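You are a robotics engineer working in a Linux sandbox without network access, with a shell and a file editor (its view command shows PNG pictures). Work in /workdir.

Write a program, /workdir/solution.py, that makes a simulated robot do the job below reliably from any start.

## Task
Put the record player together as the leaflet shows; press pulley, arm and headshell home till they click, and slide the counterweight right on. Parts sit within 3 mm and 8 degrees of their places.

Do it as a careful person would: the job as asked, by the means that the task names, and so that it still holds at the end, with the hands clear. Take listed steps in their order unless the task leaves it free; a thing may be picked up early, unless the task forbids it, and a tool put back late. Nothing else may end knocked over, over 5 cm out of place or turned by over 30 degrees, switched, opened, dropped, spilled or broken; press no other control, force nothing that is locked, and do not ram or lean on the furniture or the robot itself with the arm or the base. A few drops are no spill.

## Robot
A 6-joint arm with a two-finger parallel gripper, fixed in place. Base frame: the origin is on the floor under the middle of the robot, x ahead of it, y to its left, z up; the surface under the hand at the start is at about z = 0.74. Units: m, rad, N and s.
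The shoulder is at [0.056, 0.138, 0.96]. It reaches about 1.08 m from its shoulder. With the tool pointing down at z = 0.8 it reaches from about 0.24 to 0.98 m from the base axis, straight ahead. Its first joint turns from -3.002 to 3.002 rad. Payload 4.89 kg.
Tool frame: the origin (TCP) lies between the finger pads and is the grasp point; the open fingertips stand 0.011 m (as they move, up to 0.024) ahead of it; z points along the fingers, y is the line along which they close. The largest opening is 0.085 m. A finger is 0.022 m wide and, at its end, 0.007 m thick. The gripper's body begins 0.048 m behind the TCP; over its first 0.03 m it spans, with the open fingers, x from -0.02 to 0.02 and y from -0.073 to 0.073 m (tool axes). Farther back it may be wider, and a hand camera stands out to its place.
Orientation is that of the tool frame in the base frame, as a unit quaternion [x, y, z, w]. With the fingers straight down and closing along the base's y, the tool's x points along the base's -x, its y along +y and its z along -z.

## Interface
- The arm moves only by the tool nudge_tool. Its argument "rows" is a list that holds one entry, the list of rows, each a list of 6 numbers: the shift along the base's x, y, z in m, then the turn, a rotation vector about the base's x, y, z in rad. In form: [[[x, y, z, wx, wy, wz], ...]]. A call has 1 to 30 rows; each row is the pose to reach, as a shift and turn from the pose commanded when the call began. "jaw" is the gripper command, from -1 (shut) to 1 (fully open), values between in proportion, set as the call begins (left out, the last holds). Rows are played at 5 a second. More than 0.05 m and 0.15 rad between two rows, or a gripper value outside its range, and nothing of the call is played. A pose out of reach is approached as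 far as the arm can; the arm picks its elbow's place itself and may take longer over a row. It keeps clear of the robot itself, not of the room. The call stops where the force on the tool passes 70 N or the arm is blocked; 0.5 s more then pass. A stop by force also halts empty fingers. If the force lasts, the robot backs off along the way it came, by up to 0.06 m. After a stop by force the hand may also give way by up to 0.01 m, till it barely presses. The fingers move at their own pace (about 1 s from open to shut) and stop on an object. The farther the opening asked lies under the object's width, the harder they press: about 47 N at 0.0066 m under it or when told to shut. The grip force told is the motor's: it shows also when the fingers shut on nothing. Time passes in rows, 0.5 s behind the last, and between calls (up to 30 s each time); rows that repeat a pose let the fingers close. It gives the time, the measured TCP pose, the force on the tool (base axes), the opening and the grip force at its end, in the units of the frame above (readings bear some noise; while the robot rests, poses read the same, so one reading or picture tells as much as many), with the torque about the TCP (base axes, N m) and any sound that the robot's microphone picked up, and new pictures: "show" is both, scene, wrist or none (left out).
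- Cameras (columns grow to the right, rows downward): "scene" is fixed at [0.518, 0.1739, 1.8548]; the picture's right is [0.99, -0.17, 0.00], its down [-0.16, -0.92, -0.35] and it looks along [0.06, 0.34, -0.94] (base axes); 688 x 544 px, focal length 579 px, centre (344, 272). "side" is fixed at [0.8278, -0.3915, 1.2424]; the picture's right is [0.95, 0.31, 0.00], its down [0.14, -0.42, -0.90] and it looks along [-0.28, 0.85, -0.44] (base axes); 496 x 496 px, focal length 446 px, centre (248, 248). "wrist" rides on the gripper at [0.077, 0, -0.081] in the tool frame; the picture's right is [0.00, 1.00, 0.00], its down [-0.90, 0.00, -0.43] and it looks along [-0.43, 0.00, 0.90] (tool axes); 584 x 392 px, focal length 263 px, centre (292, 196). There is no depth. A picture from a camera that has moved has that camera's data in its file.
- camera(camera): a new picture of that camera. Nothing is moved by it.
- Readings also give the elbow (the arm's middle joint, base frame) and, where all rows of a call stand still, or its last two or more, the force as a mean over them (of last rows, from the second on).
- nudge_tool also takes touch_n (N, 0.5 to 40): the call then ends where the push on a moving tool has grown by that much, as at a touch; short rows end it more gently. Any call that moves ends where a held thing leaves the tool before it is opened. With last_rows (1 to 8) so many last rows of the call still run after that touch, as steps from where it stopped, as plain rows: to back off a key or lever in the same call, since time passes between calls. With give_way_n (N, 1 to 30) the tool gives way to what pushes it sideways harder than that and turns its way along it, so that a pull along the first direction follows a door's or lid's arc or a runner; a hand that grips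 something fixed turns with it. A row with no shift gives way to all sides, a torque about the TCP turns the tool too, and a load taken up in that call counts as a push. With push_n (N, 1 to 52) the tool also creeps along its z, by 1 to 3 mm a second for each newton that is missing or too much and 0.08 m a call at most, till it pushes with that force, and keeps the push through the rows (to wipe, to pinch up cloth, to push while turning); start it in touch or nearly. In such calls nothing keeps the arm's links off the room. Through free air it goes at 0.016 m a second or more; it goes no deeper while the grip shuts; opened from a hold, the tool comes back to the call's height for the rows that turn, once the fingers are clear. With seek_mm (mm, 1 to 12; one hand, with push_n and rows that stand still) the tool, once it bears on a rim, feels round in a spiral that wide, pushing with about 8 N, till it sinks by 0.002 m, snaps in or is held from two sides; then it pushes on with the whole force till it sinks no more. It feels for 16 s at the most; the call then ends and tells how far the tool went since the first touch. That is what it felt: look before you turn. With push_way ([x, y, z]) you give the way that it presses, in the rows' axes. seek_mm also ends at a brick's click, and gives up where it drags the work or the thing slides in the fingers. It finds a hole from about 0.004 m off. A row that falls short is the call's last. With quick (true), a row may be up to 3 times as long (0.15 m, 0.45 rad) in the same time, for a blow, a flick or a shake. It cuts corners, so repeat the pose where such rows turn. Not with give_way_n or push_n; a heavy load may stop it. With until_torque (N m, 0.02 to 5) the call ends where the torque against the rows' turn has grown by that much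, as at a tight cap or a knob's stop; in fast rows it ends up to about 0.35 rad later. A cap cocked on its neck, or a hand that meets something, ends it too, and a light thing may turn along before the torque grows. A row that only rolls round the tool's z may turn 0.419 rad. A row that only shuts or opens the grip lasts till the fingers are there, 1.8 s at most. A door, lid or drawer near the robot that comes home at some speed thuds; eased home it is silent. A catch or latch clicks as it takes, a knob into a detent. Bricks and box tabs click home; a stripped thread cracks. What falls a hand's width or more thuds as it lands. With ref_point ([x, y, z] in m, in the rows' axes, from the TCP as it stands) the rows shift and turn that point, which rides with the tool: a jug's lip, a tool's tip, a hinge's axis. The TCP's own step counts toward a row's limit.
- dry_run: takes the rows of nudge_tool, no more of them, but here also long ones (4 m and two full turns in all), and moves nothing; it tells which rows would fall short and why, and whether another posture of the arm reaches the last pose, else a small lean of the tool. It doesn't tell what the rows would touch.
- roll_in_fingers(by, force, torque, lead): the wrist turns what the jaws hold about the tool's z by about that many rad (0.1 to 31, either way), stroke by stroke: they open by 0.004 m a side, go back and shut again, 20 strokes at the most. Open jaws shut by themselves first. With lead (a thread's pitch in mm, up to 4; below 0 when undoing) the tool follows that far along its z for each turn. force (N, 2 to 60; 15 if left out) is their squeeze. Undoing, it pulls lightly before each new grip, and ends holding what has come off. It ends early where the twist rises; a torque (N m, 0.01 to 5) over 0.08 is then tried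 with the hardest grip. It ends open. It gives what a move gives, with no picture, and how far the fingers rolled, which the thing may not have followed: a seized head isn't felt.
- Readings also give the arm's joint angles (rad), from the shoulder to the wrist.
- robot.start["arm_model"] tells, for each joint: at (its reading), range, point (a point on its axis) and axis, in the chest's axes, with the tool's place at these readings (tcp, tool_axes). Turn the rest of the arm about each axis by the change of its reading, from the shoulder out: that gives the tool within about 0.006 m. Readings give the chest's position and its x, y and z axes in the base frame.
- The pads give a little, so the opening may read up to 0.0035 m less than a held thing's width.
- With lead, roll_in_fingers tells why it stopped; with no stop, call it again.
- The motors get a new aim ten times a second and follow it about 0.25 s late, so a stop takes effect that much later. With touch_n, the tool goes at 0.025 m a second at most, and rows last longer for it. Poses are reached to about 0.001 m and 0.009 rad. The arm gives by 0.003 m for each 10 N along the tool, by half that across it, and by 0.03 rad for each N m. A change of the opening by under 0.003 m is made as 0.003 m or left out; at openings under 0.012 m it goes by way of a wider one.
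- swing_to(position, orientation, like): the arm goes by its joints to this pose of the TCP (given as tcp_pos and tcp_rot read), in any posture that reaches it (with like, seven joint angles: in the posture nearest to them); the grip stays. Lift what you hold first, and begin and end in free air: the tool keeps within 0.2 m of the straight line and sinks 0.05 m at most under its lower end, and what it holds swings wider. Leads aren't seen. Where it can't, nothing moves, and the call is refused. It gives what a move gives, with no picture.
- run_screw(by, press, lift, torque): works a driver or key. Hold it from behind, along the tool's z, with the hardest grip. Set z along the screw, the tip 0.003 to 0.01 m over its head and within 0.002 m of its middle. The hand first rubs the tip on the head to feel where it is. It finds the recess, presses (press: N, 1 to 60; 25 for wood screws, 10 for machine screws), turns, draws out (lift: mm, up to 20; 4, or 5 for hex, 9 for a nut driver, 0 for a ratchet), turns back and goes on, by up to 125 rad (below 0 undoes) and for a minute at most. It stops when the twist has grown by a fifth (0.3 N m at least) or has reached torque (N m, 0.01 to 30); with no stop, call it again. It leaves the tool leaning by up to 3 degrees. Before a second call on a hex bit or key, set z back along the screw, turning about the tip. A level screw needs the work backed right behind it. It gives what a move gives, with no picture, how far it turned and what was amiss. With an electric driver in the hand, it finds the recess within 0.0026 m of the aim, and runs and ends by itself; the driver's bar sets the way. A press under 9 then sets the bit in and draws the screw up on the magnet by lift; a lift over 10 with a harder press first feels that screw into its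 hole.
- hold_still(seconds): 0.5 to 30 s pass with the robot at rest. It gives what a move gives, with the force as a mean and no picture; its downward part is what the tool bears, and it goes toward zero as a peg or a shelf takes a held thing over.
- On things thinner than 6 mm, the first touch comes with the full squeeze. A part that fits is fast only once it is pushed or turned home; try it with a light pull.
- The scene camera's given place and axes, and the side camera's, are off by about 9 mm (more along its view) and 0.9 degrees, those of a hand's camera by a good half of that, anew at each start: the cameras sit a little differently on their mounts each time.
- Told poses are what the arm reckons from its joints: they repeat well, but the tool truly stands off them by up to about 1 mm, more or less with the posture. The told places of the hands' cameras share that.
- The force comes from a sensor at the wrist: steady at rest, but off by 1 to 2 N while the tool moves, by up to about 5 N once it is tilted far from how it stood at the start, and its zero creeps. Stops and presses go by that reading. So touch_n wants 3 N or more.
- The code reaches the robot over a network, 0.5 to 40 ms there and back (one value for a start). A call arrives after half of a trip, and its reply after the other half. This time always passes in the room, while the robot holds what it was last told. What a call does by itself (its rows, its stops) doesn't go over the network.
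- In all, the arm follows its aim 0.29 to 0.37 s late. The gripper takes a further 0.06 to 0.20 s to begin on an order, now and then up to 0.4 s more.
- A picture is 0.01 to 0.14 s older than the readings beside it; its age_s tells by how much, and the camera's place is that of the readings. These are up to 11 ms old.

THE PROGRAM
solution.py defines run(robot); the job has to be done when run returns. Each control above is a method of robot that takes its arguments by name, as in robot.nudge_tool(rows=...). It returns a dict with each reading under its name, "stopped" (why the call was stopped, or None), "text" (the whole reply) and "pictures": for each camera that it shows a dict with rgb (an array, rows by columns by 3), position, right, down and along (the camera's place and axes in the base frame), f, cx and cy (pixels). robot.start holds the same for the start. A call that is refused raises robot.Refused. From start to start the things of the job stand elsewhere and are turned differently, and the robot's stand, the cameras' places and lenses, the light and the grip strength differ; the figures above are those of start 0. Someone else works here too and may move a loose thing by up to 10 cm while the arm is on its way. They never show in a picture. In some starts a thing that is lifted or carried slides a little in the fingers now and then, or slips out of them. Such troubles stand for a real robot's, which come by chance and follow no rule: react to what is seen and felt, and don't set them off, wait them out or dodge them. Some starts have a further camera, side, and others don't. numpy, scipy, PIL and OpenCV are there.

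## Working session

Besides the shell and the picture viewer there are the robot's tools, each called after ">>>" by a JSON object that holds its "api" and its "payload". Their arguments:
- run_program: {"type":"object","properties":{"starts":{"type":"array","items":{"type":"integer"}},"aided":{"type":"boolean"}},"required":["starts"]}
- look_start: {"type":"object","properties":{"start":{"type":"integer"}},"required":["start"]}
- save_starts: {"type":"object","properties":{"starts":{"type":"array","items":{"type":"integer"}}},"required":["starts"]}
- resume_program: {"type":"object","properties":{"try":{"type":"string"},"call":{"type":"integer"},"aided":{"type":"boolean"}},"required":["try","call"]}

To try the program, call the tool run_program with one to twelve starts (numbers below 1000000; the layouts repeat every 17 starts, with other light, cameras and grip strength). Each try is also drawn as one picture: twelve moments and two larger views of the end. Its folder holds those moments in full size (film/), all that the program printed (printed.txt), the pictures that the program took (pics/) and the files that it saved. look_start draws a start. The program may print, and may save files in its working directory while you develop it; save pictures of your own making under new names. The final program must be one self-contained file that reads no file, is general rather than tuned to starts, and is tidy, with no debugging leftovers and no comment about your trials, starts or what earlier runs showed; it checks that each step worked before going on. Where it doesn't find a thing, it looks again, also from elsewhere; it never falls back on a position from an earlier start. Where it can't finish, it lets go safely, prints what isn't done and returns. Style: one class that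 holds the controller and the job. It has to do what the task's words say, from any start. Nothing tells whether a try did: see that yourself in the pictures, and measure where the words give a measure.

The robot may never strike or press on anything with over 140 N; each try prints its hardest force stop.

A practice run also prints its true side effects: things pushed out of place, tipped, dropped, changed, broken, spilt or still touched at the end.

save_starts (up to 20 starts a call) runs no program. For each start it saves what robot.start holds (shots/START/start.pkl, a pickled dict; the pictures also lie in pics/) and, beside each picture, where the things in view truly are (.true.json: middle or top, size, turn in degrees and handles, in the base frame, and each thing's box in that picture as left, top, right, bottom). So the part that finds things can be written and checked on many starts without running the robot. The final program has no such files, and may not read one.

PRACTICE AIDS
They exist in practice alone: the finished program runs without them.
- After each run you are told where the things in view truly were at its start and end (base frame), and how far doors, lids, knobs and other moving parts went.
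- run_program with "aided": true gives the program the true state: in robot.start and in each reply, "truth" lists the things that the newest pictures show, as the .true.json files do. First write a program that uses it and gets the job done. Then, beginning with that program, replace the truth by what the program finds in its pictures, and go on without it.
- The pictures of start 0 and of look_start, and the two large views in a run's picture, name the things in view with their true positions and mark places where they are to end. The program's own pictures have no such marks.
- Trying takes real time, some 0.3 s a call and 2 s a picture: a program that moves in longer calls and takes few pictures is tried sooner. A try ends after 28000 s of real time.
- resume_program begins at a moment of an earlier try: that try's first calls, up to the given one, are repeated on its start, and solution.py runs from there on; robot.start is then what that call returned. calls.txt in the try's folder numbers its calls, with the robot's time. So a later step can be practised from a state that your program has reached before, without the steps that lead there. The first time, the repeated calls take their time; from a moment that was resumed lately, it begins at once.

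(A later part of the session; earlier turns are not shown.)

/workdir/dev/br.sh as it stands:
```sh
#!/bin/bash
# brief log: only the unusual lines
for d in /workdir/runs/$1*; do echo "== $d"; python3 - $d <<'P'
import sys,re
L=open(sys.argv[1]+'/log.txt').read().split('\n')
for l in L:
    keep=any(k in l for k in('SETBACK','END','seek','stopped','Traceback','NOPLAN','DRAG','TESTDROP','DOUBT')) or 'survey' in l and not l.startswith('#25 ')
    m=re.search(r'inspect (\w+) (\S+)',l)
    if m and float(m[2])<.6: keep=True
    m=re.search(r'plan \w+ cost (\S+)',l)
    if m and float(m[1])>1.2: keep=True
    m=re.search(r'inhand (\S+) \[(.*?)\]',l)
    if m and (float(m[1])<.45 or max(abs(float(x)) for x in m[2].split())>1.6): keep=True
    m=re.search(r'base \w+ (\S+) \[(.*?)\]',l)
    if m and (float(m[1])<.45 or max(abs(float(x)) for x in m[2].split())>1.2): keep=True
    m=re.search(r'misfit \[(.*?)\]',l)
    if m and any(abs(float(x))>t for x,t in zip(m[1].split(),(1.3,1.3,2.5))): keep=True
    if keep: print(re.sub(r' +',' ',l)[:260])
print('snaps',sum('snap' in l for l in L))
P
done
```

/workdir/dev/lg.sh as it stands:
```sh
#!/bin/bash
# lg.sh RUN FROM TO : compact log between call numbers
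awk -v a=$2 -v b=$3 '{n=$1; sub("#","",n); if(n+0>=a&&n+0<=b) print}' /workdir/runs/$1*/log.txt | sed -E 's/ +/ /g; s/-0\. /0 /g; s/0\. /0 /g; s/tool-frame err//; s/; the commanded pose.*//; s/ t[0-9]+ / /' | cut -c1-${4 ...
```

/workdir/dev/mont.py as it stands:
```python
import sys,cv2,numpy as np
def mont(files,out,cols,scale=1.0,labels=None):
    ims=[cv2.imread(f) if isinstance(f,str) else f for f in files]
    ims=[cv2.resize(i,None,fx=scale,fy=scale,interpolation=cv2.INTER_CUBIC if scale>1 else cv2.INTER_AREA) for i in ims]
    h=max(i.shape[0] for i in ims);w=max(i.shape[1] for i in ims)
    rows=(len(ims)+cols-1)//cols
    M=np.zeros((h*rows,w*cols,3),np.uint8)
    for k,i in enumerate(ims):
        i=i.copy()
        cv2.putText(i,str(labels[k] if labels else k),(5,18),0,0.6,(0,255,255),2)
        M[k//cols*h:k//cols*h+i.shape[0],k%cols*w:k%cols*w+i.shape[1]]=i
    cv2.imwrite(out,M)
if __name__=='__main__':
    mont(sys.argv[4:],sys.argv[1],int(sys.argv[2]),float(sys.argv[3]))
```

```bash
cd /workdir; dev/br.sh 017_start59 | cut -c1-200 | head -50; grep -n "arm" runs/017_start59/log.txt | head -30 | cut -c1-220
```

```text
== /workdir/runs/017_start59
#54 t155 SETBACK the fingers did not close on the pulley as they should
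#62 t165 inspect pulley 0.01 [587.6 260.1 747.5] up [-1.0, 0.0, 0.0] truth d[55.6 7.1 0.5] tilt 0
#101 t238 inspect pulley 0.86 [502.7 664.5 806.8] up [-0.0, 0.0, 1.0] truth d[-0.3 -0.5 0.8] tilt 0 misfit [1.5 0.4 0. ]
 #130 t293 {} n22 p[512. 633. 853.9] F[-0.1 -0.6 0.1] w0.0 stopped in row 20: the held thing left the tool; the commanded pose is now the measured one
#131 t295 SETBACK the idler slipped out of the fingers
#139 t306 inspect idler 0.36 [503. 662.8 800.9] up [-0.43, 0.4, 0.81] truth d[-42. 60.8 10.9] tilt 0
#207 t439 inspect hub 1.00 [490.8 596.6 811.8] up [0.0, 0.0, 1.0] truth d[-0.2 -0.4 -1.2] tilt 0 misfit [-1.4 0.5 0. ]
#207 t439 base plinth 0.79 [-0.3 -0.1 -0.1 -0. 0. -0. ] then misfit [-1.4 0.4 0. ]
#227 t474 inhand 0.89 [-0.2 0.1 4.7 0.3 0.4 -0.1] tool-frame err was[-0.1 0.2 -4.7] now[-0.3 0.3 0. ] tilt 1 est 1
#259 t534 inhand 0.64 [-2.4 0.4 1.5 0.1 1.5 -0.1] tool-frame err was[ 3. -0.4 -0.6] now[ 0.5 -0.1 0.9] tilt 0 est 2
#314 t638 SETBACK the fingers met something on their way to the arm
#329 t669 SETBACK the fingers met something on their way to the arm
#344 t699 SETBACK the fingers met something on their way to the arm
#355 t726 SETBACK the place is out of reach
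#366 t753 SETBACK the place is out of reach
#377 t780 SETBACK the place is out of reach
#388 t807 SETBACK the place is out of reach
#399 t834 SETBACK the place is out of reach
#410 t861 SETBACK the place is out of reach
#421 t888 SETBACK the place is out of reach
#432 t916 SETBACK the place is out of reach
#443 t943 SETBACK the place is out of reach
#454 t970 SETBACK the place is out of reach
#465 t997 SETBACK the place is out of reach
#476 t1024 SETBACK the place is out of reach
#487 t1051 SETBACK the place is out of reach
#490 t1062 END ['pulley', 'idler', 'hub', 'platter', 'mat', 'weight'] real 1185 {'nudge_tool': (342, 801), 'camera': (147, 98), 'hold_still': (1, 1)}
snaps 1
76:#305 t617 inspect arm 0.85 [895.9 310.6 754.5] up [1.0, -0.04, 0.02] truth d[-1.1  0.6  0.5] tilt 90
77:#305 t617 plan arm grip [32.  0. 19.] b5 cost 3.5 slants 29 59 w8 o14 r24 seat 1 1s
79:#314 t638 pick arm l 0.95 w 38.1
80:#314 t638 SETBACK the fingers met something on their way to the arm
81:#321 t653 inspect arm 0.87 [896.  311.  753.8] up [1.0, -0.04, 0.03] truth d[-1.   1.  -0.2] tilt 90
82:#321 t653 plan arm grip [-32.   0.  19.] b5 cost 4.4 slants 28 59 w8 o14 r24 seat 1 1s
84:#329 t669 pick arm l 0.89 w 38.1
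85:#329 t669 SETBACK the fingers met something on their way to the arm
86:#335 t678 inspect arm 0.85 [895.8 310.7 754.2] up [1.0, -0.04, 0.03] truth d[-1.2  0.7  0.2] tilt 90
87:#335 t678 plan arm grip [44.  0. 19.] b5 cost 4.4 slants 28 59 w8 o14 r24 seat 1 1s
89:#344 t699 pick arm l 0.93 w 38.1
90:#344 t699 SETBACK the fingers met something on their way to the arm
91:#351 t714 inspect arm 0.86 [895.9 310.7 754.1] up [1.0, -0.04, 0.04] truth d[-1.1  0.7  0.1] tilt 90
92:#351 t714 plan arm grip [32.  0. 21.] b4 cost 4.7 slants 42 44 w8 o14 r24 seat 1 1s
93:#355 t726 pick arm l 0.86 w 38.1
95:#362 t741 inspect arm 0.86 [895.9 310.7 754.3] up [1.0, -0.04, 0.04] truth d[-1.1  0.7  0.3] tilt 90
96:#362 t741 plan arm grip [32.  0. 21.] b4 cost 4.7 slants 42 44 w8 o14 r24 seat 1 1s
97:#366 t753 pick arm l 0.86 w 38.1
99:#373 t768 inspect arm 0.86 [895.9 310.5 754.4] up [1.0, -0.03, 0.02] truth d[-1.1  0.5  0.4] tilt 90
100:#373 t768 plan arm grip [32.  0. 21.] b4 cost 4.7 slants 43 44 w8 o14 r24 seat 1 1s
101:#377 t780 pick arm l 0.86 w 38.1
103:#384 t795 inspect arm 0.85 [895.9 310.6 754.2] up [1.0, -0.04, 0.03] truth d[-1.1  0.6  0.2] tilt 90
104:#384 t795 plan arm grip [32.  0. 21.] b4 cost 4.7 slants 43 44 w8 o14 r24 seat 1 1s
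105:#388 t807 pick arm l 0.85 w 38.1
107:#395 t822 inspect arm 0.86 [896.  310.5 754. ] up [1.0, -0.04, 0.02] truth d[-1.   0.5  0. ] tilt 90
108:#395 t822 plan arm grip [32.  0. 21.] b4 cost 4.8 slants 44 44 w8 o12 r24 seat 1 1s
109:#399 t834 pick arm l 0.86 w 38.1
111:#406 t849 inspect arm 0.87 [896.  310.6 754. ] up [1.0, -0.03, 0.04] truth d[-1.   0.6 -0. ] tilt 90
112:#406 t849 plan arm grip [32.  0. 21.] b4 cost 4.8 slants 42 44 w8 o14 r24 seat 1 1s
113:#410 t861 pick arm l 0.87 w 38.1
```

```bash
cd /workdir; dev/br.sh 017_start60 | cut -c1-200 | head -70
```

```text
== /workdir/runs/017_start60
 #116 t262 {'push_n': 10, 'seek_mm': 3} n3 p[499.7 543.8 821.6] F[ 0.7 -0.1 0.4] w39.8 the tool went since the first touch: [-0.0005, 0.0005, -0.0081] | stopped in row 3: it sank and bears again, or i
#155 t329 inspect hub 1.00 [498. 502.1 811. ] up [0.0, -0.0, 1.0] truth d[ 0. 0.1 -2. ] tilt 0 misfit [-1.4 0.4 0.1]
#155 t329 base plinth 0.73 [ 0.1 -0.1 0.1 -0. -0. -0. ] then misfit [-1.5 0.4 0.1]
#354 t687 inhand 0.56 [-0.5 0.4 2.1 0. -3.6 -0.3] tool-frame err was[ 1.4 -0.3 -2.7] now[0.6 0. 0.5] tilt 97 est 4
#370 t716 inspect headshell 0.70 [529.2 324.7 838.9] up [-0.0, 0.0, 1.0] truth d[-0.8 -0.3 -0.1] tilt 93 misfit [2.7 1.2 0. ]
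#370 t716 base arm 0.72 [-0.3 0. -0.2 -0.2 0.2 0.2] then misfit [2.4 1.7 0.4]
#385 t739 inhand 0.45 [ 0.8 0.1 6.9 -0. 15.1 0.3] tool-frame err was[-2.4 -0.5 -3. ] now[-1.2 -0.3 -0.8] tilt 66 est 15
#385 t739 base arm 0.08 [0. 0. 0. 0. 0. 0.] 
#388 t742 inhand 0.38 [ 0.2 0.1 -0. -0. -0.1 -0. ] tool-frame err was[-2.1 0. -0.1] now[-1.9 0.1 -0. ] tilt 81 est 0
#391 t750 SETBACK the headshell does not go in
#392 t751 DOUBT {'arm'}
#406 t777 inspect headshell 0.24 [527.8 312.7 793.1] up [0.11, 0.07, -0.99] truth d[-45.2 79.7 44.1] tilt 91
#420 t830 inspect headshell 0.36 [662.9 474.9 791.2] up [-0.17, -0.01, 0.99] truth d[ 89.9 241.9 42.2] tilt 91
#426 t841 inspect headshell 0.31 [239.3 622.3 748.4] up [0.42, 0.17, -0.89] truth d[-333.7 389.3 -0.6] tilt 91
#432 t854 inspect headshell 0.36 [662.7 476.4 789.8] up [-0.56, 0.1, 0.82] truth d[ 89.7 243.4 40.8] tilt 91
#438 t864 inspect headshell 0.34 [664.4 474.3 791.1] up [-0.24, -0.14, 0.96] truth d[ 91.4 241.3 42.1] tilt 91
#444 t876 inspect headshell 0.40 [352.7 718. 756.2] up [0.0, -0.0, -1.0] truth d[-220.3 485. 7.2] tilt 91
#450 t888 inspect headshell 0.22 [751.5 558.5 748.7] up [0.0, -0.0, -1.0] truth d[178.5 325.5 -0.3] tilt 91
#456 t899 inspect headshell 0.31 [245.6 629.4 746.7] up [0.51, -0.0, -0.86] truth d[-327.4 396.4 -2.3] tilt 91
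#481 t946 survey 0
#488 t989 inspect headshell 0.28 [749.6 526.1 748.4] up [-0.09, 0.36, -0.93] truth d[176.6 293.1 -0.6] tilt 91
#494 t1000 inspect headshell 0.40 [713.2 541.8 747.6] up [0.09, 0.12, -0.99] truth d[140.2 308.8 -1.4] tilt 91
#500 t1013 inspect headshell 0.32 [231.2 743.3 749.7] up [-0.28, 0.23, -0.93] truth d[-341.8 510.3 0.7] tilt 91
#506 t1026 inspect headshell 0.29 [749.4 524.8 749.5] up [-0.1, 0.36, -0.93] truth d[176.4 291.8 0.5] tilt 91
#512 t1037 inspect headshell 0.33 [736.2 504.3 748.5] up [-0.42, -0.05, -0.9] truth d[163.2 271.3 -0.5] tilt 91
#518 t1048 inspect headshell 0.40 [714.4 543. 749.8] up [0.13, 0.01, -0.99] truth d[141.4 310. 0.8] tilt 91
#524 t1059 inspect headshell 0.33 [520.2 686.9 751. ] up [-0.08, -0.09, -0.99] truth d[-52.8 453.9 2. ] tilt 91
#546 t1102 survey 1
#566 t1196 inhand 0.39 [-0.2 0.1 0.2 -0. 0.1 -0. ] tool-frame err was[ 1. -0.3 0.4] now[ 0.8 -0.2 0.5] tilt 91 est 180
#587 t1237 inhand 0.39 [ 0.1 -0.2 0.2 -0. 0.1 0. ] tool-frame err was[ 1.1 0.3 -0. ] now[1.2 0.2 0.2] tilt 91 est 180
#608 t1279 inhand 0.38 [-0.5 -0.2 0.1 -0. -0. -0. ] tool-frame err was[ 0.3 -0. 1.1] now[-0.2 -0.3 1.2] tilt 91 est 180
#629 t1320 inhand 0.37 [ 0.2 -0.3 0.2 -0. 0.1 -0. ] tool-frame err was[0. 0. 1.] now[ 0.2 -0.3 1.2] tilt 90 est 180
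#650 t1364 inhand 0.39 [-0.2 -0.1 0.2 -0. 0. -0. ] tool-frame err was[ 0.6 -0.7 0.2] now[ 0.5 -0.7 0.4] tilt 91 est 180
#671 t1405 inhand 0.34 [ 0.4 -0.3 0.3 -0. 0.1 0. ] tool-frame err was[ 0.5 -0.4 -0.6] now[ 0.9 -0.7 -0.3] tilt 91 est 180
#692 t1454 inhand 0.38 [-0.2 -0.3 0.1 -0. -0.1 0. ] tool-frame err was[0.6 0.2 0.1] now[ 0.3 -0.1 0.2] tilt 91 est 180
#713 t1503 inhand 0.37 [-0. -0.4 0.2 -0. -0. 0.1] tool-frame err was[0.9 0. 1. ] now[ 0.9 -0.3 1.1] tilt 91 est 180
#734 t1552 inhand 0.37 [ 0.7 -0.2 0.2 -0. -0.2 -0. ] tool-frame err was[-0.2 -0.2 0.9] now[ 0.5 -0.5 1.1] tilt 91 est 180
#755 t1601 inhand 0.39 [-0.5 -0.1 0.1 -0. 0. -0. ] tool-frame err was[0.8 0.4 0.2] now[0.3 0.3 0.2] tilt 91 est 180
#776 t1650 inhand 0.35 [ 0.5 -0.3 0.3 -0. 0.1 0.1] tool-frame err was[ 0.6 0.1 -0.1] now[ 1.1 -0.2 0.2] tilt 90 est 180
#799 t1703 inhand 0.37 [-0.2 -0.4 0.1 -0. 0. -0. ] tool-frame err was[ 0.1 0.4 -0.1] now[-0.1 -0.1 0. ] tilt 91 est 180
#820 t1754 inhand 0.41 [-0.2 0.1 0.1 -0. -0.1 -0. ] tool-frame err was[ 0.8 -0.1 -0.1] now[ 0.6 -0. -0. ] tilt 91 est 180
#841 t1801 inhand 0.37 [-0.8 -0.2 0.1 -0. 0. -0. ] tool-frame err was[ 1.4 -0.6 0.2] now[ 0.6 -0.8 0.3] tilt 90 est 180
#846 t1813 END ['pulley', 'idler', 'hub', 'platter', 'mat', 'weight', 'arm', 'counterweight'] real 2395 {'nudge_tool': (587, 1539), 'camera': (258, 135), 'hold_still': (1, 2)}
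snaps 2
```

```bash
cd /workdir; dev/br.sh 017_start63 | cut -c1-200 | head -70
```

```text
== /workdir/runs/017_start63
 #67 t176 {'push_n': 10, 'seek_mm': 3} n3 p[498. 3.3 826.7] F[-0.1 0.2 1.3] w14.0 the tool went since the first touch: [-0.0006, -0.0001, -0.0083] | stopped in row 3: it sank and bears again, or is he
 #261 t530 {} n22 p[ 757.6 -301.5 841.7] F[-0.4 0.4 0.6] w0.0 stopped in row 8: the held thing left the tool; the commanded pose is now the measured one
#262 t531 SETBACK the arm slipped out of the fingers
#289 t593 inhand 0.65 [-0.9 -0.6 -0.1 -4.1 0.6 0.1] tool-frame err was[ -0.3 -16.9 10.6] now[ -1.1 -17.2 11.4] tilt 174 est 5
#289 t593 base plinth 0.69 [ 0.4 -1.5 -0.1 0. -0. 0.2] 
#303 t621 inspect arm 0.32 [737. 7.5 807.4] up [0.04, -0.07, -1.0] truth d[ 7. -3.5 -13.6] tilt 130 misfit [-49. 11.5 178.2]
#317 t676 inspect arm 0.27 [ 694.7 -220.2 758.7] up [-0.0, -0.0, -1.0] truth d[ -35.3 -231.2 -62.3] tilt 130
#323 t690 inspect arm 0.38 [756.9 -53.4 784.1] up [0.95, 0.17, -0.25] truth d[ 26.9 -64.4 -36.9] tilt 130
#329 t706 inspect arm 0.27 [ 824.9 -343.1 759.7] up [-0.0, 0.0, -1.0] truth d[ 94.9 -354.1 -61.3] tilt 130
#335 t721 inspect arm 0.31 [668.2 18. 843.6] up [0.0, 0.0, -1.0] truth d[-61.8 7. 22.6] tilt 130 misfit [-10.4 16. 179.9]
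#341 t737 inspect arm 0.28 [ 817.8 -285.8 759.4] up [-0.0, 0.0, -1.0] truth d[ 87.8 -296.8 -61.6] tilt 130
#367 t792 survey 0
#374 t837 inspect arm 0.34 [733.7 12.7 810.1] up [0.44, -0.12, -0.89] truth d[ 3.7 1.7 -10.9] tilt 130 misfit [-47.3 10.8 172.1]
#380 t851 inspect arm 0.40 [756.4 -61.3 781.8] up [0.98, -0.05, -0.18] truth d[ 26.4 -72.3 -39.2] tilt 130
#386 t866 inspect arm 0.39 [758.7 -30.9 762.1] up [0.0, -0.0, -1.0] truth d[ 28.7 -41.9 -58.9] tilt 130
#392 t880 inspect arm 0.26 [ 523.3 -340.1 749.5] up [-1.0, 0.03, 0.06] truth d[-206.7 -351.1 -71.5] tilt 130
#398 t894 inspect arm 0.26 [ 502.8 -367.7 757.7] up [-1.0, 0.04, -0.06] truth d[-227.2 -378.7 -63.3] tilt 130
#404 t909 inspect arm 0.27 [ 817.3 -281.7 759.1] up [-0.0, 0.0, -1.0] truth d[ 87.3 -292.7 -61.9] tilt 130
#410 t923 inspect arm 0.62 [718.6 8.7 811.6] up [-0.19, 0.79, 0.59] truth d[-11.4 -2.3 -9.4] tilt 130 misfit [ 2.1 15.8 102.8]
#426 t957 base plinth 0.66 [ 0. 1.3 0.1 -0. 0. -0.1] 
#439 t980 inspect arm 0.81 [694.3 -34.9 830.5] up [0.09, -0.06, 0.99] truth d[ 1.3 -1.9 -19.5] tilt 176 misfit [-6.8 0.6 6.5]
#439 t980 base plinth 0.85 [-0.5 0. 0.1 -0. 0. -0.1] then misfit [-6.9 0.6 6.5]
#465 t1034 inspect arm 0.82 [693.7 -34.3 831.6] up [0.03, -0.05, 1.0] truth d[ -0.3 -1.3 -18.4] tilt 176 misfit [-5.3 1.3 3.6]
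#465 t1034 base plinth 0.82 [-0.7 0.4 0.1 -0. 0. -0.1] then misfit [-5.4 1.1 3.6]
#491 t1080 inspect arm 0.82 [693.5 -35.2 831.2] up [0.06, -0.05, 1.0] truth d[ 0.5 -1.2 -18.8] tilt 176 misfit [-5.9 0.5 4.7]
#491 t1080 base plinth 0.85 [-0.3 0.5 0. 0. 0. -0.1] then misfit [-5.9 0.2 4.7]
#519 t1130 inspect arm 0.78 [694.3 -36. 830.3] up [0.04, -0.06, 1.0] truth d[ 0.3 -1. -19.7] tilt 176 misfit [-7.3 0.6 4.6]
#519 t1130 base plinth 0.84 [-0.5 0.5 -0. 0. 0. -0.2] then misfit [-7.3 1. 4.6]
#545 t1182 inspect arm 0.81 [693.9 -35.2 831.7] up [0.04, -0.05, 1.0] truth d[ -0.1 -1.2 -18.3] tilt 176 misfit [-5.4 0.4 3.7]
#545 t1182 base plinth 0.83 [-0.4 0.3 0. 0. 0. -0.1] then misfit [-5.5 0.6 3.7]
#573 t1232 inspect arm 0.78 [693.8 -35.5 831.2] up [0.02, -0.06, 1.0] truth d[ -0.2 -1.5 -18.8] tilt 176 misfit [-6.3 0.4 3.7]
#573 t1232 base plinth 0.83 [-0.4 0.5 0. -0. 0. -0.1] then misfit [-6.3 0.7 3.7]
#599 t1285 inspect arm 0.81 [693.4 -34.3 831.7] up [0.02, -0.05, 1.0] truth d[ -0.6 -1.3 -18.3] tilt 176 misfit [-5.6 1.1 3.2]
#599 t1285 base plinth 0.83 [-0.4 0.2 0.1 -0. 0. -0.1] then misfit [-5.6 1.2 3.2]
#627 t1335 inspect arm 0.79 [693.7 -35.2 830.5] up [0.05, -0.06, 1.0] truth d[ 0.7 -1.2 -19.5] tilt 176 misfit [-7.1 0.4 4.6]
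#627 t1335 base plinth 0.82 [-0.6 0.3 0. -0. 0. -0.2] then misfit [-7.1 0.4 4.7]
#655 t1391 inspect arm 0.79 [694. -35. 830.6] up [0.03, -0.06, 1.0] truth d[ -0. -2. -19.4] tilt 176 misfit [-7. 0.6 4. ]
#655 t1391 base plinth 0.83 [-0.5 0.4 0.1 -0. 0. -0.2] then misfit [-7.1 0.7 4. ]
#681 t1444 inspect arm 0.82 [694. -34.7 831.8] up [0.04, -0.05, 1.0] truth d[ 0. -0.7 -18.2] tilt 176 misfit [-5.5 0.9 3.7]
#681 t1444 base plinth 0.82 [-0.7 0.6 0. 0. 0. -0.1] then misfit [-5.5 0.9 3.7]
#707 t1491 inspect arm 0.80 [693.3 -35.5 831.4] up [0.1, -0.05, 0.99] truth d[ 1.3 -0.5 -18.6] tilt 176 misfit [-5.8 1. 6.4]
#707 t1491 base plinth 0.83 [-0.3 0.4 0. 0. 0. -0.1] then misfit [-5.8 0.8 6.4]
#735 t1541 inspect arm 0.79 [693.7 -35.7 830.7] up [0.1, -0.06, 0.99] truth d[ 0.7 -1.7 -19.3] tilt 176 misfit [-7. 0.7 7. ]
#735 t1541 base plinth 0.83 [-0.6 0.7 0. 0. 0. -0.1] then misfit [-7. 0.3 7. ]
#761 t1595 inspect arm 0.82 [694.2 -35.2 831.9] up [0.04, -0.05, 1.0] truth d[ 0.2 -1.2 -18.1] tilt 176 misfit [-5.2 0.5 3.9]
#761 t1595 base plinth 0.84 [-0.6 0.3 0.1 -0. 0. -0.2] then misfit [-5.2 0.9 3.9]
#784 t1639 END ['pulley', 'idler', 'hub', 'platter', 'mat', 'weight'] real 2170 {'nudge_tool': (539, 1398), 'camera': (243, 162), 'hold_still': (2, 4)}
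snaps 1
```

```bash
cd /workdir; dev/lg.sh 017_start63 240 305 200; echo; dev/lg.sh 017_start63 405 468 200; ls runs/017_start63 | tr '\n' ' ' | cut -c1-1500; cat dev/dv.py
```

```text
#246 inspect weight 0.80 [544.2 -46.5 844.5] up [0.0, 0.0, 1.0] truth d[0.2 0.5 0.5] tilt 0 misfit [-0.2 0.4 0.1]
#246 base plinth 0.80 [0 -0.1 -0.1 0 0 -0.1] then misfit [-0.1 0.4 0.1]
#251 inspect arm 0.95 [ 716.8 -413.1 772.5] up [0.01, -0.0, 1.0] truth d[-0.2 -0.1 1.5] tilt 0
#251 plan arm grip [0 0 14.] b20 cost 0.3 slants 0 0 w26 o42 r42 seat 1 1s
#258 creep short 0.0 [-0.3 -0.9 1. ]
#260 pick arm l 1.01 w 26.0
 #261 {} n22 p[ 757.6 -301.5 841.7] F[-0.4 0.4 0.6] w0.0 stopped in row 8: the held thing left the tool
 #262 {'seconds': 1.0} n0 p[ 757.5 -301.5 841.6] F[-0.4 -0.2 0.6] w0.0 
#262 SETBACK the arm slipped out of the fingers
#270 inspect arm 0.73 [ 733.2 -352.8 762.7] up [-0.99, 0.04, -0.13] truth d[-0.8 20.2 1.7] tilt 90
#270 plan arm grip [32. 0 21.] b4 cost 3.9 slants 37 60 w8 o12 r24 seat 1 6s
#278 creep short -0.4 [-0.9 0.8 1.7]
#279 creep short 1.1 [-0.7 0.5 2.8]
#282 pick arm l 0.63 w 8.1
#289 inhand 0.65 [-0.9 -0.6 -0.1 -4.1 0.6 0.1]  was[ -0.3 -16.9 10.6] now[ -1.1 -17.2 11.4] tilt 174 est 5
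#289 base plinth 0.69 [ 0.4 -1.5 -0.1 0 0 0.2] 
#293 creep short 0.3 [-1.2 0.4 0.7]
#294 creep short -0.6 [-0.4 0.3 1. ]
#303 inspect arm 0.32 [737. 7.5 807.4] up [0.04, -0.07, -1.0] truth d[ 7. -3.5 -13.6] tilt 130 misfit [-49. 11.5 178.2]

#410 inspect arm 0.62 [718.6 8.7 811.6] up [-0.19, 0.79, 0.59] truth d[-11.4 -2.3 -9.4] tilt 130 misfit [ 2.1 15.8 102.8]
#410 plan arm grip [-2. 0 14.] b18 cost 1.3 slants 25 29 w26 o42 r42 seat 1 1s
#417 creep short -0.2 [0 0 1.2]
#419 pick arm l 0.74 w 26.0
#426 inhand 0.56 [ 0.2 0.6 0.1 -0.1 -0.5 -0.4]  was[ 6.5 -0.9 13.4] now[ 6.4 -0.1 13.2] tilt 176 est 0
#426 base plinth 0.66 [ 0 1.3 0.1 0 0 -0.1] 
#429 creep short 5.0 [0 1.2 0.5]
#439 inspect arm 0.81 [694.3 -34.9 830.5] up [0.09, -0.06, 0.99] truth d[ 1.3 -1.9 -19.5] tilt 176 misfit [-6.8 0.6 6.5]
#439 base plinth 0.85 [-0.5 0 0.1 0 0 -0.1] then misfit [-6.9 0.6 6.5]
#439 plan arm grip [0 0 18.] b15 cost 0.5 slants 6 0 w26 o42 r42 seat 1 1s
#447 creep short -0.1 [-0.2 0.6 0.3]
#449 pick arm l 0.75 w 26.0
#455 inhand 0.67 [-0.5 0.1 -0.2 0 -0.3 -0.2]  was[ 0 0.1 20 ] now[-0.6 0.4 19.6] tilt 179 est 0
#455 base plinth 0.69 [ 0.5 -0.5 0 0 0 0.2] 
#458 creep short 0.6 [ 0.2 -0.5 1.3]
#465 inspect arm 0.82 [693.7 -34.3 831.6] up [0.03, -0.05, 1.0] truth d[ -0.3 -1.3 -18.4] tilt 176 misfit [-5.3 1.3 3.6]
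#465 base plinth 0.82 [-0.7 0.4 0.1 0 0 -0.1] then misfit [-5.4 1.1 3.6]
#465 plan arm grip [0 0 17.] b17 cost 0.4 slants 3 0 w26 o42 r42 seat 1 1s
calls.txt d_025_survey.pk d_046_insp_pulley.pk d_055_pick_pulley.pk d_062_base_plinth.pk d_062_hand_pulley.pk d_075_insp_pulley.pk d_088_insp_pulley.pk d_093_insp_idler.pk d_102_pick_idler.pk d_109_base_plinth.pk d_109_hand_idler.pk d_119_insp_idler.pk d_124_insp_hub.pk d_133_pick_hub.pk d_140_base_plinth.pk d_140_hand_hub.pk d_150_insp_hub.pk d_155_insp_platter.pk d_164_pick_platter.pk d_171_base_plinth.pk d_171_hand_platter.pk d_182_insp_platter.pk d_187_insp_mat.pk d_198_pick_mat.pk d_205_base_plinth.pk d_205_hand_mat.pk d_215_insp_mat.pk d_220_insp_weight.pk d_229_pick_weight.pk d_236_base_plinth.pk d_236_hand_weight.pk d_246_insp_weight.pk d_251_insp_arm.pk d_260_pick_arm.pk d_270_insp_arm.pk d_282_pick_arm.pk d_289_base_plinth.pk d_289_hand_arm.pk d_303_insp_arm.pk d_317_insp_arm.pk d_323_insp_arm.pk d_329_insp_arm.pk d_335_insp_arm.pk d_341_insp_arm.pk d_367_survey.pk d_374_insp_arm.pk d_380_insp_arm.pk d_386_insp_arm.pk d_392_insp_arm.pk d_398_insp_arm.pk d_404_insp_arm.pk d_410_insp_arm.pk d_419_pick_arm.pk d_426_base_plinth.pk d_426_hand_arm.pk d_439_insp_arm.pk d_449_pick_arm.pk d_455_base_plinth.pk d_455_hand_arm.pk d_465_insp_arm.pk d_475_pick_arm.pk d_481_base_plinth.pk d_481_hand_arm.pk d_491_insp_arm.pk d_501_pick_arm.pk d_507_base_plinth.pk d_507_hand_arm.pk d_519_insp_arm.pk d_529_pick_arm.pk d_535_base_plinth.pk d_535_hand_arm.pk d_545_insp_arm.pk d_555_pick_arm.pk d_561_base_plinth.pk d_561_hand_arm.pk d_573_insp_arm.pk d_583_pick_arm.pk d_589_base_plinth.
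from lib import *
def ld(f):
    D=pickle.load(open(f,'rb')); v.mount=D['mount']; v.grey=D['grey']; v.poses=D['poses']; v.table=D['table']; v.shoulder=np.array([.06,0,.96]); v.hands={}; v.grip_lists={}
    D['views']=[SimpleNamespace(**{**w,'image':np.float32(w['image'])}) for w in D['views']]; return D
if __name__=='__main__':
    run=glob.glob('/workdir/runs/'+sys.argv[1]+'*')[0]; size=int(sys.argv[2]); ims=[];lab=[]
    for pat in sys.argv[3:]:
      for f in sorted(glob.glob(run+'/d_'+pat+'*.pk')):
        D=ld(f)
        for w in D['views']:
            w.image[~w.free]=w.image[~w.free]*[.8,.8,1]+[0,0,18]
            if D['items']: n,P=D['items'][0]; ims.append(crop(w,apply(P,v.models[n].middle),v.models[n].size*.55+.012,size,D['items']))
            else: ims.append(cv2.resize(gam(w.image),(size,size*392//584),interpolation=cv2.INTER_AREA))
            lab.append(f.split('/')[-1][2:-3][:16])
    mont(ims,'/workdir/dev/a.png',min(len(ims),1500//size),1,lab)
```

```bash
cd /workdir/dev; export OMP_NUM_THREADS=1 OPENBLAS_NUM_THREADS=1; cat lib.py; python3 dv.py 017_start63 490 270_insp 282_pick 289_hand 465_insp
```

```text
import sys,glob,pickle,time; sys.path.insert(0,'/workdir/dev')
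import os
_src=open('/workdir/src/00_head.py').read()+"\n\nclass V:\n"+"\n".join(open(f).read() for f in sorted(glob.glob('/workdir/src/[1-8]*.py')))
open('/tmp/_src.py','w').write(_src)
exec(compile(_src,'/tmp/_src.py','exec'))
np.set_printoptions(precision=2,suppress=True,linewidth=170)
from mont import mont
FM=np.zeros((392,584),np.uint8)
cv2.fillPoly(FM,[np.array([(0,290),(110,280),(160,220),(210,220),(212,280),(180,355),(405,355),(365,280),(365,220),(420,220),(470,280),(584,290),(584,392),(0,392)])],1)
FM[:4]=1;FM[:,:4]=1;FM[:,-4:]=1
TN={'plinth':'walnut plinth','tray':'parts board','pulley':'motor pulley','idler':'idler wheel','hub':'spindle hub','platter':'spoked platter','mat':'cork mat','weight':'spindle weight','arm':'pickup arm','counterweight':'counterweight','headshell':'headshell','leaflet':'record player leaflet','stand':'peg stand'}
v=V.__new__(V); v.models={n:v.build_model(n) for n in SOLIDS}; v.mount=np.eye(4)
def mk(f):
    q=pickle.load(open(f,'rb')); T=shift(q['position']); T[:3,:3]=Rotation.from_matrix(np.array([q['right'],q['down'],q['along']]).T).as_matrix()
    return SimpleNamespace(told=T,slack=np.zeros(3),focal=q['f'],centre=np.array([q['cx']-.5,q['cy']-.5]),image=cv2.GaussianBlur(q['rgb'].astype(np.float32),(0,0),.6),free=FM==0,q=q,name=f.split('/')[-1][6:-4])
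def tpose(n,T):
    t=T.get(TN[n])
    if t is None: return
    c=np.array(t['centre']); Rr=turn(t['yaw']*DEG*Z)
    if n=='counterweight': return shift(c)@Rr@turn(-90*DEG*X)
    if n=='headshell': return shift(c)@Rr@shift(-.0065,.0172,.003)
    if t['tilt'] or n=='arm': return
    return shift(c[0],c[1],t['foot_top_z'][0])@Rr
def gam(im,g=.7): return ((np.clip(im[...,::-1],0,255)/255.)**g*255).astype(np.uint8)
def crop(w,c,r,size=260,items=(),vv=None):
    vv=vv or v
    u=vv.project(w,np.array(c)); d=np.linalg.norm(vv.camera_pose(w)[:3,3]-c); h=r*w.focal/d; k=size/2/h
    im=cv2.warpAffine(gam(w.image),np.array([[k,0,size/2-k*u[0]],[0,k,size/2-k*u[1]]]),(size,size),flags=cv2.INTER_CUBIC)
    for n,P in items:
        for a in (vv.outline(n,P,w)[1]-u)*k+size/2:
            if abs(a).max()<5000: cv2.circle(im,(int(a[0]*8),int(a[1]*8)),4,(0,255,0),-1,cv2.LINE_AA,3)
    return im
def loadrun(d):
    d='/workdir/runs/'+d.split('/')[-1]
    W=[mk(f) for f in sorted(glob.glob(d+'/v_*.pkl'))]
    if os.path.exists(d+'/mount.pk'): v.mount=pickle.load(open(d+'/mount.pk','rb'))
    return W,W[-1].q['truth']
import json
NOM=np.eye(4); NOM[:3,:3]=Rotation.from_matrix(np.array([[0,1,0],[-.9,0,-.43],[-.43,0,.9]]).T).as_matrix(); NOM[:3,3]=[.077,0,-.081]
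def frompic(f,width=OPEN,margin=5):
    q=json.load(open(f[:-4]+'.json')); T=shift(q['position']); T[:3,:3]=Rotation.from_matrix(np.array([q['right'],q['down'],q['along']]).T).as_matrix()
    w=SimpleNamespace(told=T,slack=np.zeros(3),tool=T@inv(NOM),focal=q['f'],centre=np.array([q['cx']-.5,q['cy']-.5]),image=cv2.GaussianBlur(cv2.imread(f)[...,::-1].astype(np.float32),(0,0),.6))
    m=v.mount; v.mount=np.eye(4) if margin>10 else m; w.free=v.uncovered(w,v.hand(width)[:-2],margin); v.mount=m
    return w
def pics(run): return sorted(glob.glob('/workdir/runs/'+run+'/pics/*_wrist.png'))[1:]
v.shoulder=np.array([.06,0,.96]); v.hands={}; v.grip_lists={}; v.table=TABLE; v.poses={}; v.done=[]; v.held=None; v.width=OPEN
v.calibrated=True
v.brought=set(); v.dropped=set(); v.clicked=set(); v.shunned=[]; v.doubted=set()
```

View /workdir/dev/a.png

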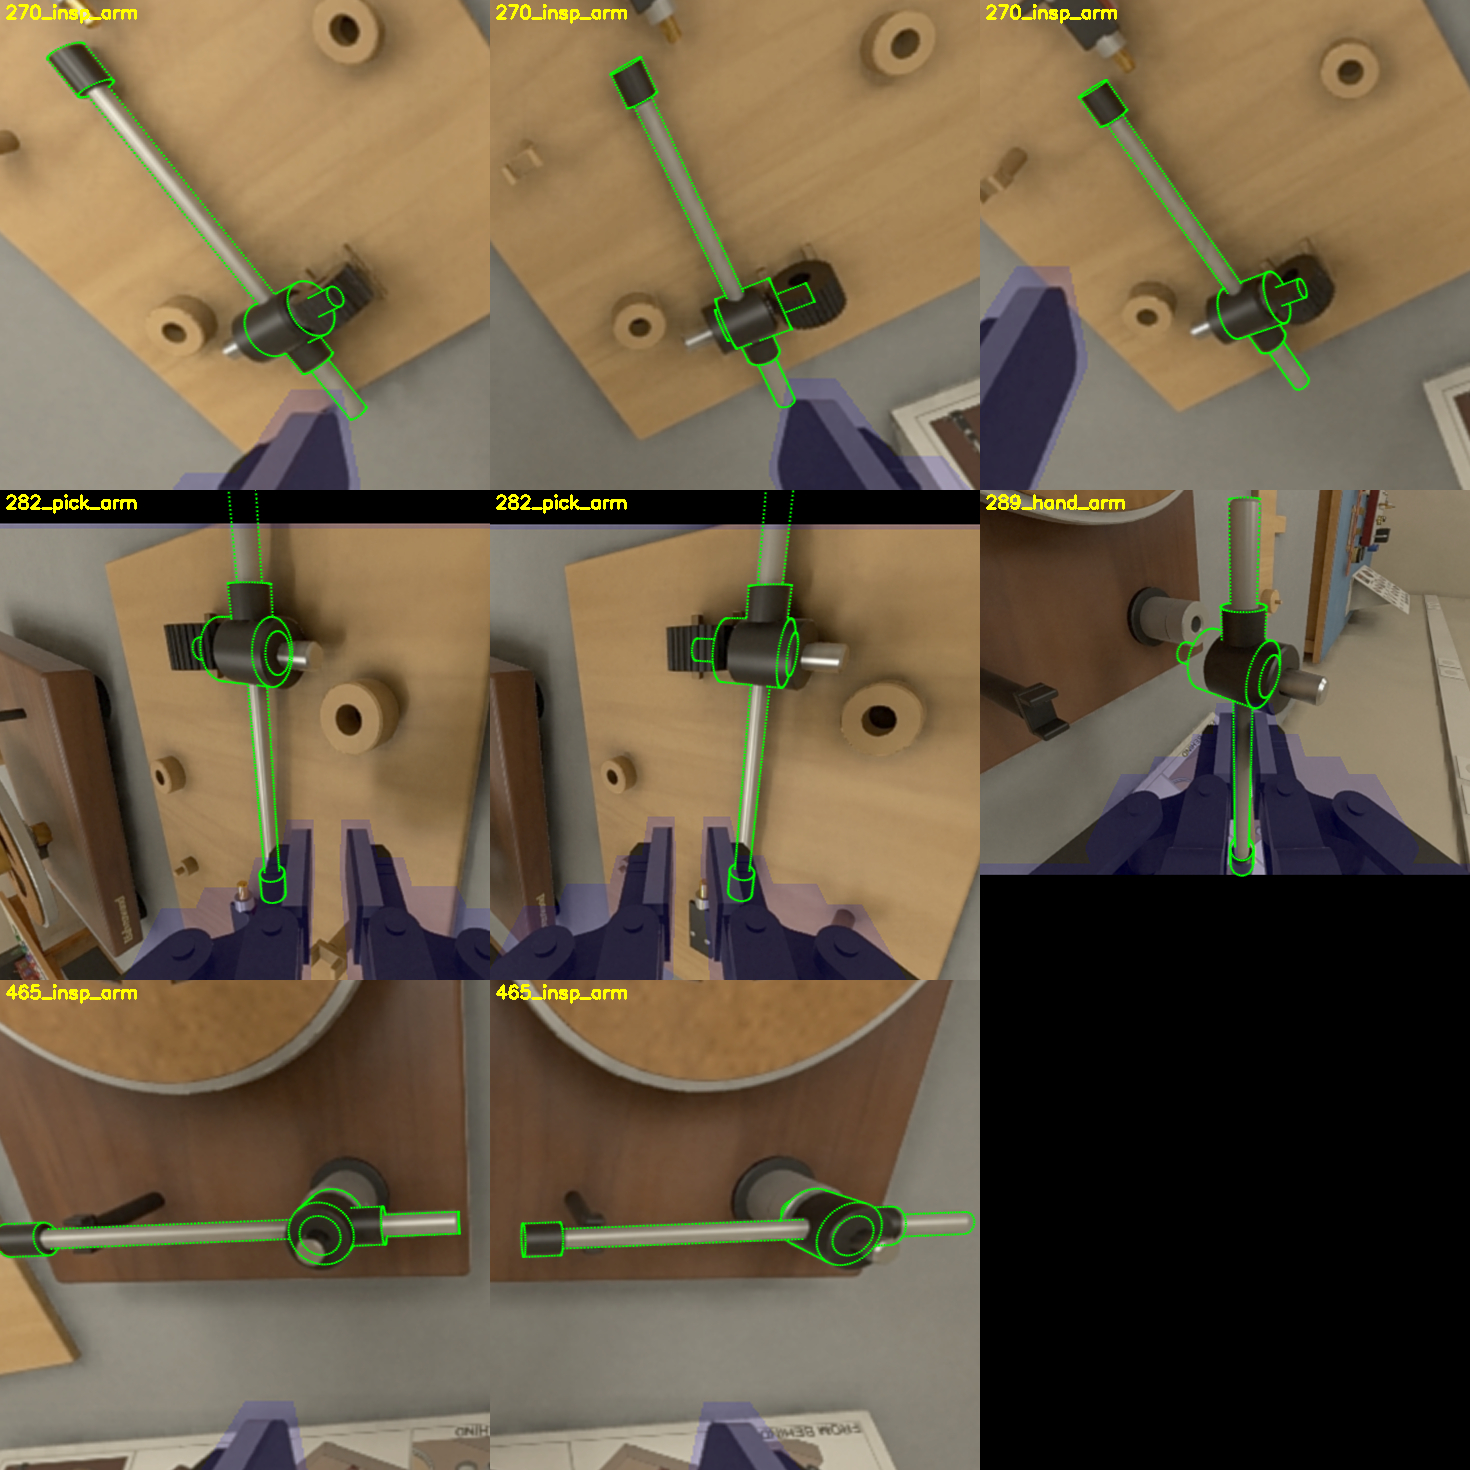

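```bash
cd /workdir; dev/lg.sh 017_start60 300 400 220; echo; dev/lg.sh 017_start60 546 592 200; echo; dev/lg.sh 017_start59 300 356 200
```

```text
#302 inspect arm 0.88 [609.2 404. 834.1] up [0.0, -0.0, 1.0] truth d[-0.8 0 0.1] tilt 0 misfit [-0.3 0.4 0.6]
#302 base plinth 0.68 [-0.1 0 0 0 0 0 ] then misfit [-0.3 0.5 0.7]
#307 inspect counterweight 0.88 [835.1 362. 765.9] up [-0.0, -1.0, 0.0] truth d[ 0.1 0 -0.1] tilt 90
#307 plan counterweight grip [ 0 0 17.] b7 cost 0.1 slants 0 0 w30 o46 r46 seat 1 1s
#314 creep short 0.2 [-0.4 -0.1 -0.1]
#316 pick counterweight l 0.94 w 30.0
#323 inhand 0.74 [-0.5 0.3 0.1 0 -0.2 0 ]  was[0 -0.4 1.3] now[-0.5 -0.1 1.4] tilt 90 est 89
#323 base arm 0.75 [0 0.1 -0.8 0.2 -0.2 -0.2] 
#327 creep short 4.7 [ 1. 0.7 -1.8]
#334 inspect counterweight 0.70 [661.9 450.5 842.8] up [-1.0, -0.0, 0.0] truth d[-0.1 -0.5 -1.2] tilt 90 misfit [-0.1 0.2 0.3]
#334 base arm 0.76 [ 0 0 0 -0.1 0.1 -0.1] then misfit [-0.2 0.2 0.2]
#339 inspect headshell 0.73 [731.1 243.7 758.8] up [-0.02, -0.01, 1.0] truth d[-0.9 -0.3 -0.2] tilt 90
#339 plan headshell grip [-18. 0 20.] b7 cost 0.2 slants 1 0 w17 o33 r33 seat 1 1s
#346 creep short -0.3 [ 0.1 -0.2 -0.3]
#348 pick headshell l 0.74 w 17.5
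#354 inhand 0.56 [-0.5 0.4 2.1 0 -3.6 -0.3]  was[ 1.4 -0.3 -2.7] now[0.6 0 0.5] tilt 97 est 4
#354 base arm 0.65 [ 0.7 0.2 0.6 -0.1 0.1 0.3] 
#357 creep short 7.3 [ 0.9 1.1 -0.3]
 #358 {'push_n': 12} n15 p[525.4 330.4 867.1] F[-8.5 -8.2 3.4] w17.5 
 #359 {'push_n': 9} n8 p[525.5 330.3 867.1] F[-8.4 -6. 3.4] w17.5 
 #360 {'push_n': 13} n8 p[525.4 330.5 867.1] F[-8.7 -8.6 3.7] w17.5 
 #361 {'push_n': 17} n8 p[525.6 330.5 867.2] F[-11. -9.6 4.2] w17.5 
 #362 {'push_n': 21} n8 p[526.4 331.2 867.5] F[-16.5 -13.1 6.3] w17.5 
#370 inspect headshell 0.70 [529.2 324.7 838.9] up [-0.0, 0.0, 1.0] truth d[-0.8 -0.3 -0.1] tilt 93 misfit [2.7 1.2 0 ]
#370 base arm 0.72 [-0.3 0 -0.2 -0.2 0.2 0.2] then misfit [2.4 1.7 0.4]
#370 plan headshell grip [-18. 0 20.] b7 cost 0.1 slants 0 0 w17 o33 r33 seat 1 0s
#377 creep short -0.2 [-0.5 -0.2 -0.3]
 #379 {} n3 p[524. 329. 879.7] F[ -1.1 0.3 -20.1] w17.5 heard: pop
#379 pick headshell l 0.67 w 17.5
#385 inhand 0.45 [ 0.8 0.1 6.9 0 15.1 0.3]  was[-2.4 -0.5 -3. ] now[-1.2 -0.3 -0.8] tilt 66 est 15
#385 base arm 0.08 [0 0 0 0 0 0.] 
#388 inhand 0.38 [ 0.2 0.1 0 0 -0.1 0 ]  was[-2.1 0 -0.1] now[-1.9 0.1 0 ] tilt 81 est 0
#389 creep short -0.2 [ 0.4 0.1 -0.6]
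#391 SETBACK the headshell does not go in
#392 DOUBT {'arm'}
#399 inspect arm 0.90 [636.3 442.6 838.2] up [-0.01, -0.07, 1.0] truth d[ 0.3 -0.4 0.2] tilt 4

#546 survey 1
#553 inspect headshell 0.61 [572.6 232.6 748.7] up [0.0, -0.0, -1.0] truth d[-0.4 -0.4 -0.3] tilt 91
#553 plan headshell grip [-18. 0 20.] b2 cost 1.5 slants 0 0 w17 o33 r33 seat 0 30s
#560 creep short 0.1 [ 0.1 -0.4 -0.1]
#561 creep short 0.3 [ 0.1 -0.2 -0.1]
#564 pick headshell l 0.61 w 17.5
#566 inhand 0.39 [-0.2 0.1 0.2 0 0.1 0 ]  was[ 1. -0.3 0.4] now[ 0.8 -0.2 0.5] tilt 91 est 180
#567 creep short 4.8 [-0.2 -0.6 0 ]
#574 inspect headshell 0.71 [669.9 -21.4 748.7] up [0.0, 0.0, -1.0] truth d[-0.1 -0.4 -0.3] tilt 91
#574 plan headshell grip [-18. 0 20.] b2 cost 1.4 slants 0 0 w17 o33 r33 seat 0 10s
#581 creep short -0.1 [ 0.4 -0.2 0.1]
#582 creep short 0.6 [ 0.3 -0.9 0.2]
#585 pick headshell l 0.60 w 17.5
#587 inhand 0.39 [ 0.1 -0.2 0.2 0 0.1 0 ]  was[ 1.1 0.3 0 ] now[1.2 0.2 0.2] tilt 91 est 180
#588 creep short 4.9 [ 0.5 -0.5 0.2]

#300 inspect weight 0.82 [491.5 596.2 844.3] up [0.0, 0.0, 1.0] truth d[-0.5 0.2 0.3] tilt 0 misfit [-0.2 0.3 0 ]
#300 base plinth 0.71 [-0.2 -0.1 0 0 0 0 ] then misfit [-0.2 0.5 0 ]
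#305 inspect arm 0.85 [895.9 310.6 754.5] up [1.0, -0.04, 0.02] truth d[-1.1 0.6 0.5] tilt 90
#305 plan arm grip [32. 0 19.] b5 cost 3.5 slants 29 59 w8 o14 r24 seat 1 1s
#313 creep short 4.7 [0.9 0.2 2.3]
#314 pick arm l 0.95 w 38.1
#314 SETBACK the fingers met something on their way to the arm
#321 inspect arm 0.87 [896. 311. 753.8] up [1.0, -0.04, 0.03] truth d[-1. 1. -0.2] tilt 90
#321 plan arm grip [-32. 0 19.] b5 cost 4.4 slants 28 59 w8 o14 r24 seat 1 1s
#328 creep short 3.7 [-0.7 2.4 6. ]
#329 pick arm l 0.89 w 38.1
#329 SETBACK the fingers met something on their way to the arm
#335 inspect arm 0.85 [895.8 310.7 754.2] up [1.0, -0.04, 0.03] truth d[-1.2 0.7 0.2] tilt 90
#335 plan arm grip [44. 0 19.] b5 cost 4.4 slants 28 59 w8 o14 r24 seat 1 1s
#343 creep short 3.5 [-1.6 1.7 6.6]
#344 pick arm l 0.93 w 38.1
#344 SETBACK the fingers met something on their way to the arm
#351 inspect arm 0.86 [895.9 310.7 754.1] up [1.0, -0.04, 0.04] truth d[-1.1 0.7 0.1] tilt 90
#351 plan arm grip [32. 0 21.] b4 cost 4.7 slants 42 44 w8 o14 r24 seat 1 1s
#355 pick arm l 0.86 w 38.1
#355 SETBACK the place is out of reach
```

```bash
cd /workdir/dev; export OMP_NUM_THREADS=1 OPENBLAS_NUM_THREADS=1; ls ../runs/017_start60 | grep -E "d_3[3-9]" | tr '\n' ' '; python3 dv.py 017_start60 370 354_base 354_hand 370_insp 37[5-9]_pick 38[0-9]_pick 385_base 385_hand
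```

```text
d_334_insp_counterweight.pk d_339_insp_headshell.pk d_348_pick_headshell.pk d_354_base_arm.pk d_354_hand_headshell.pk d_370_insp_headshell.pk d_379_pick_headshell.pk d_385_base_arm.pk d_385_hand_headshell.pk d_388_hand_headshell.pk d_399_insp_arm.pk 
```

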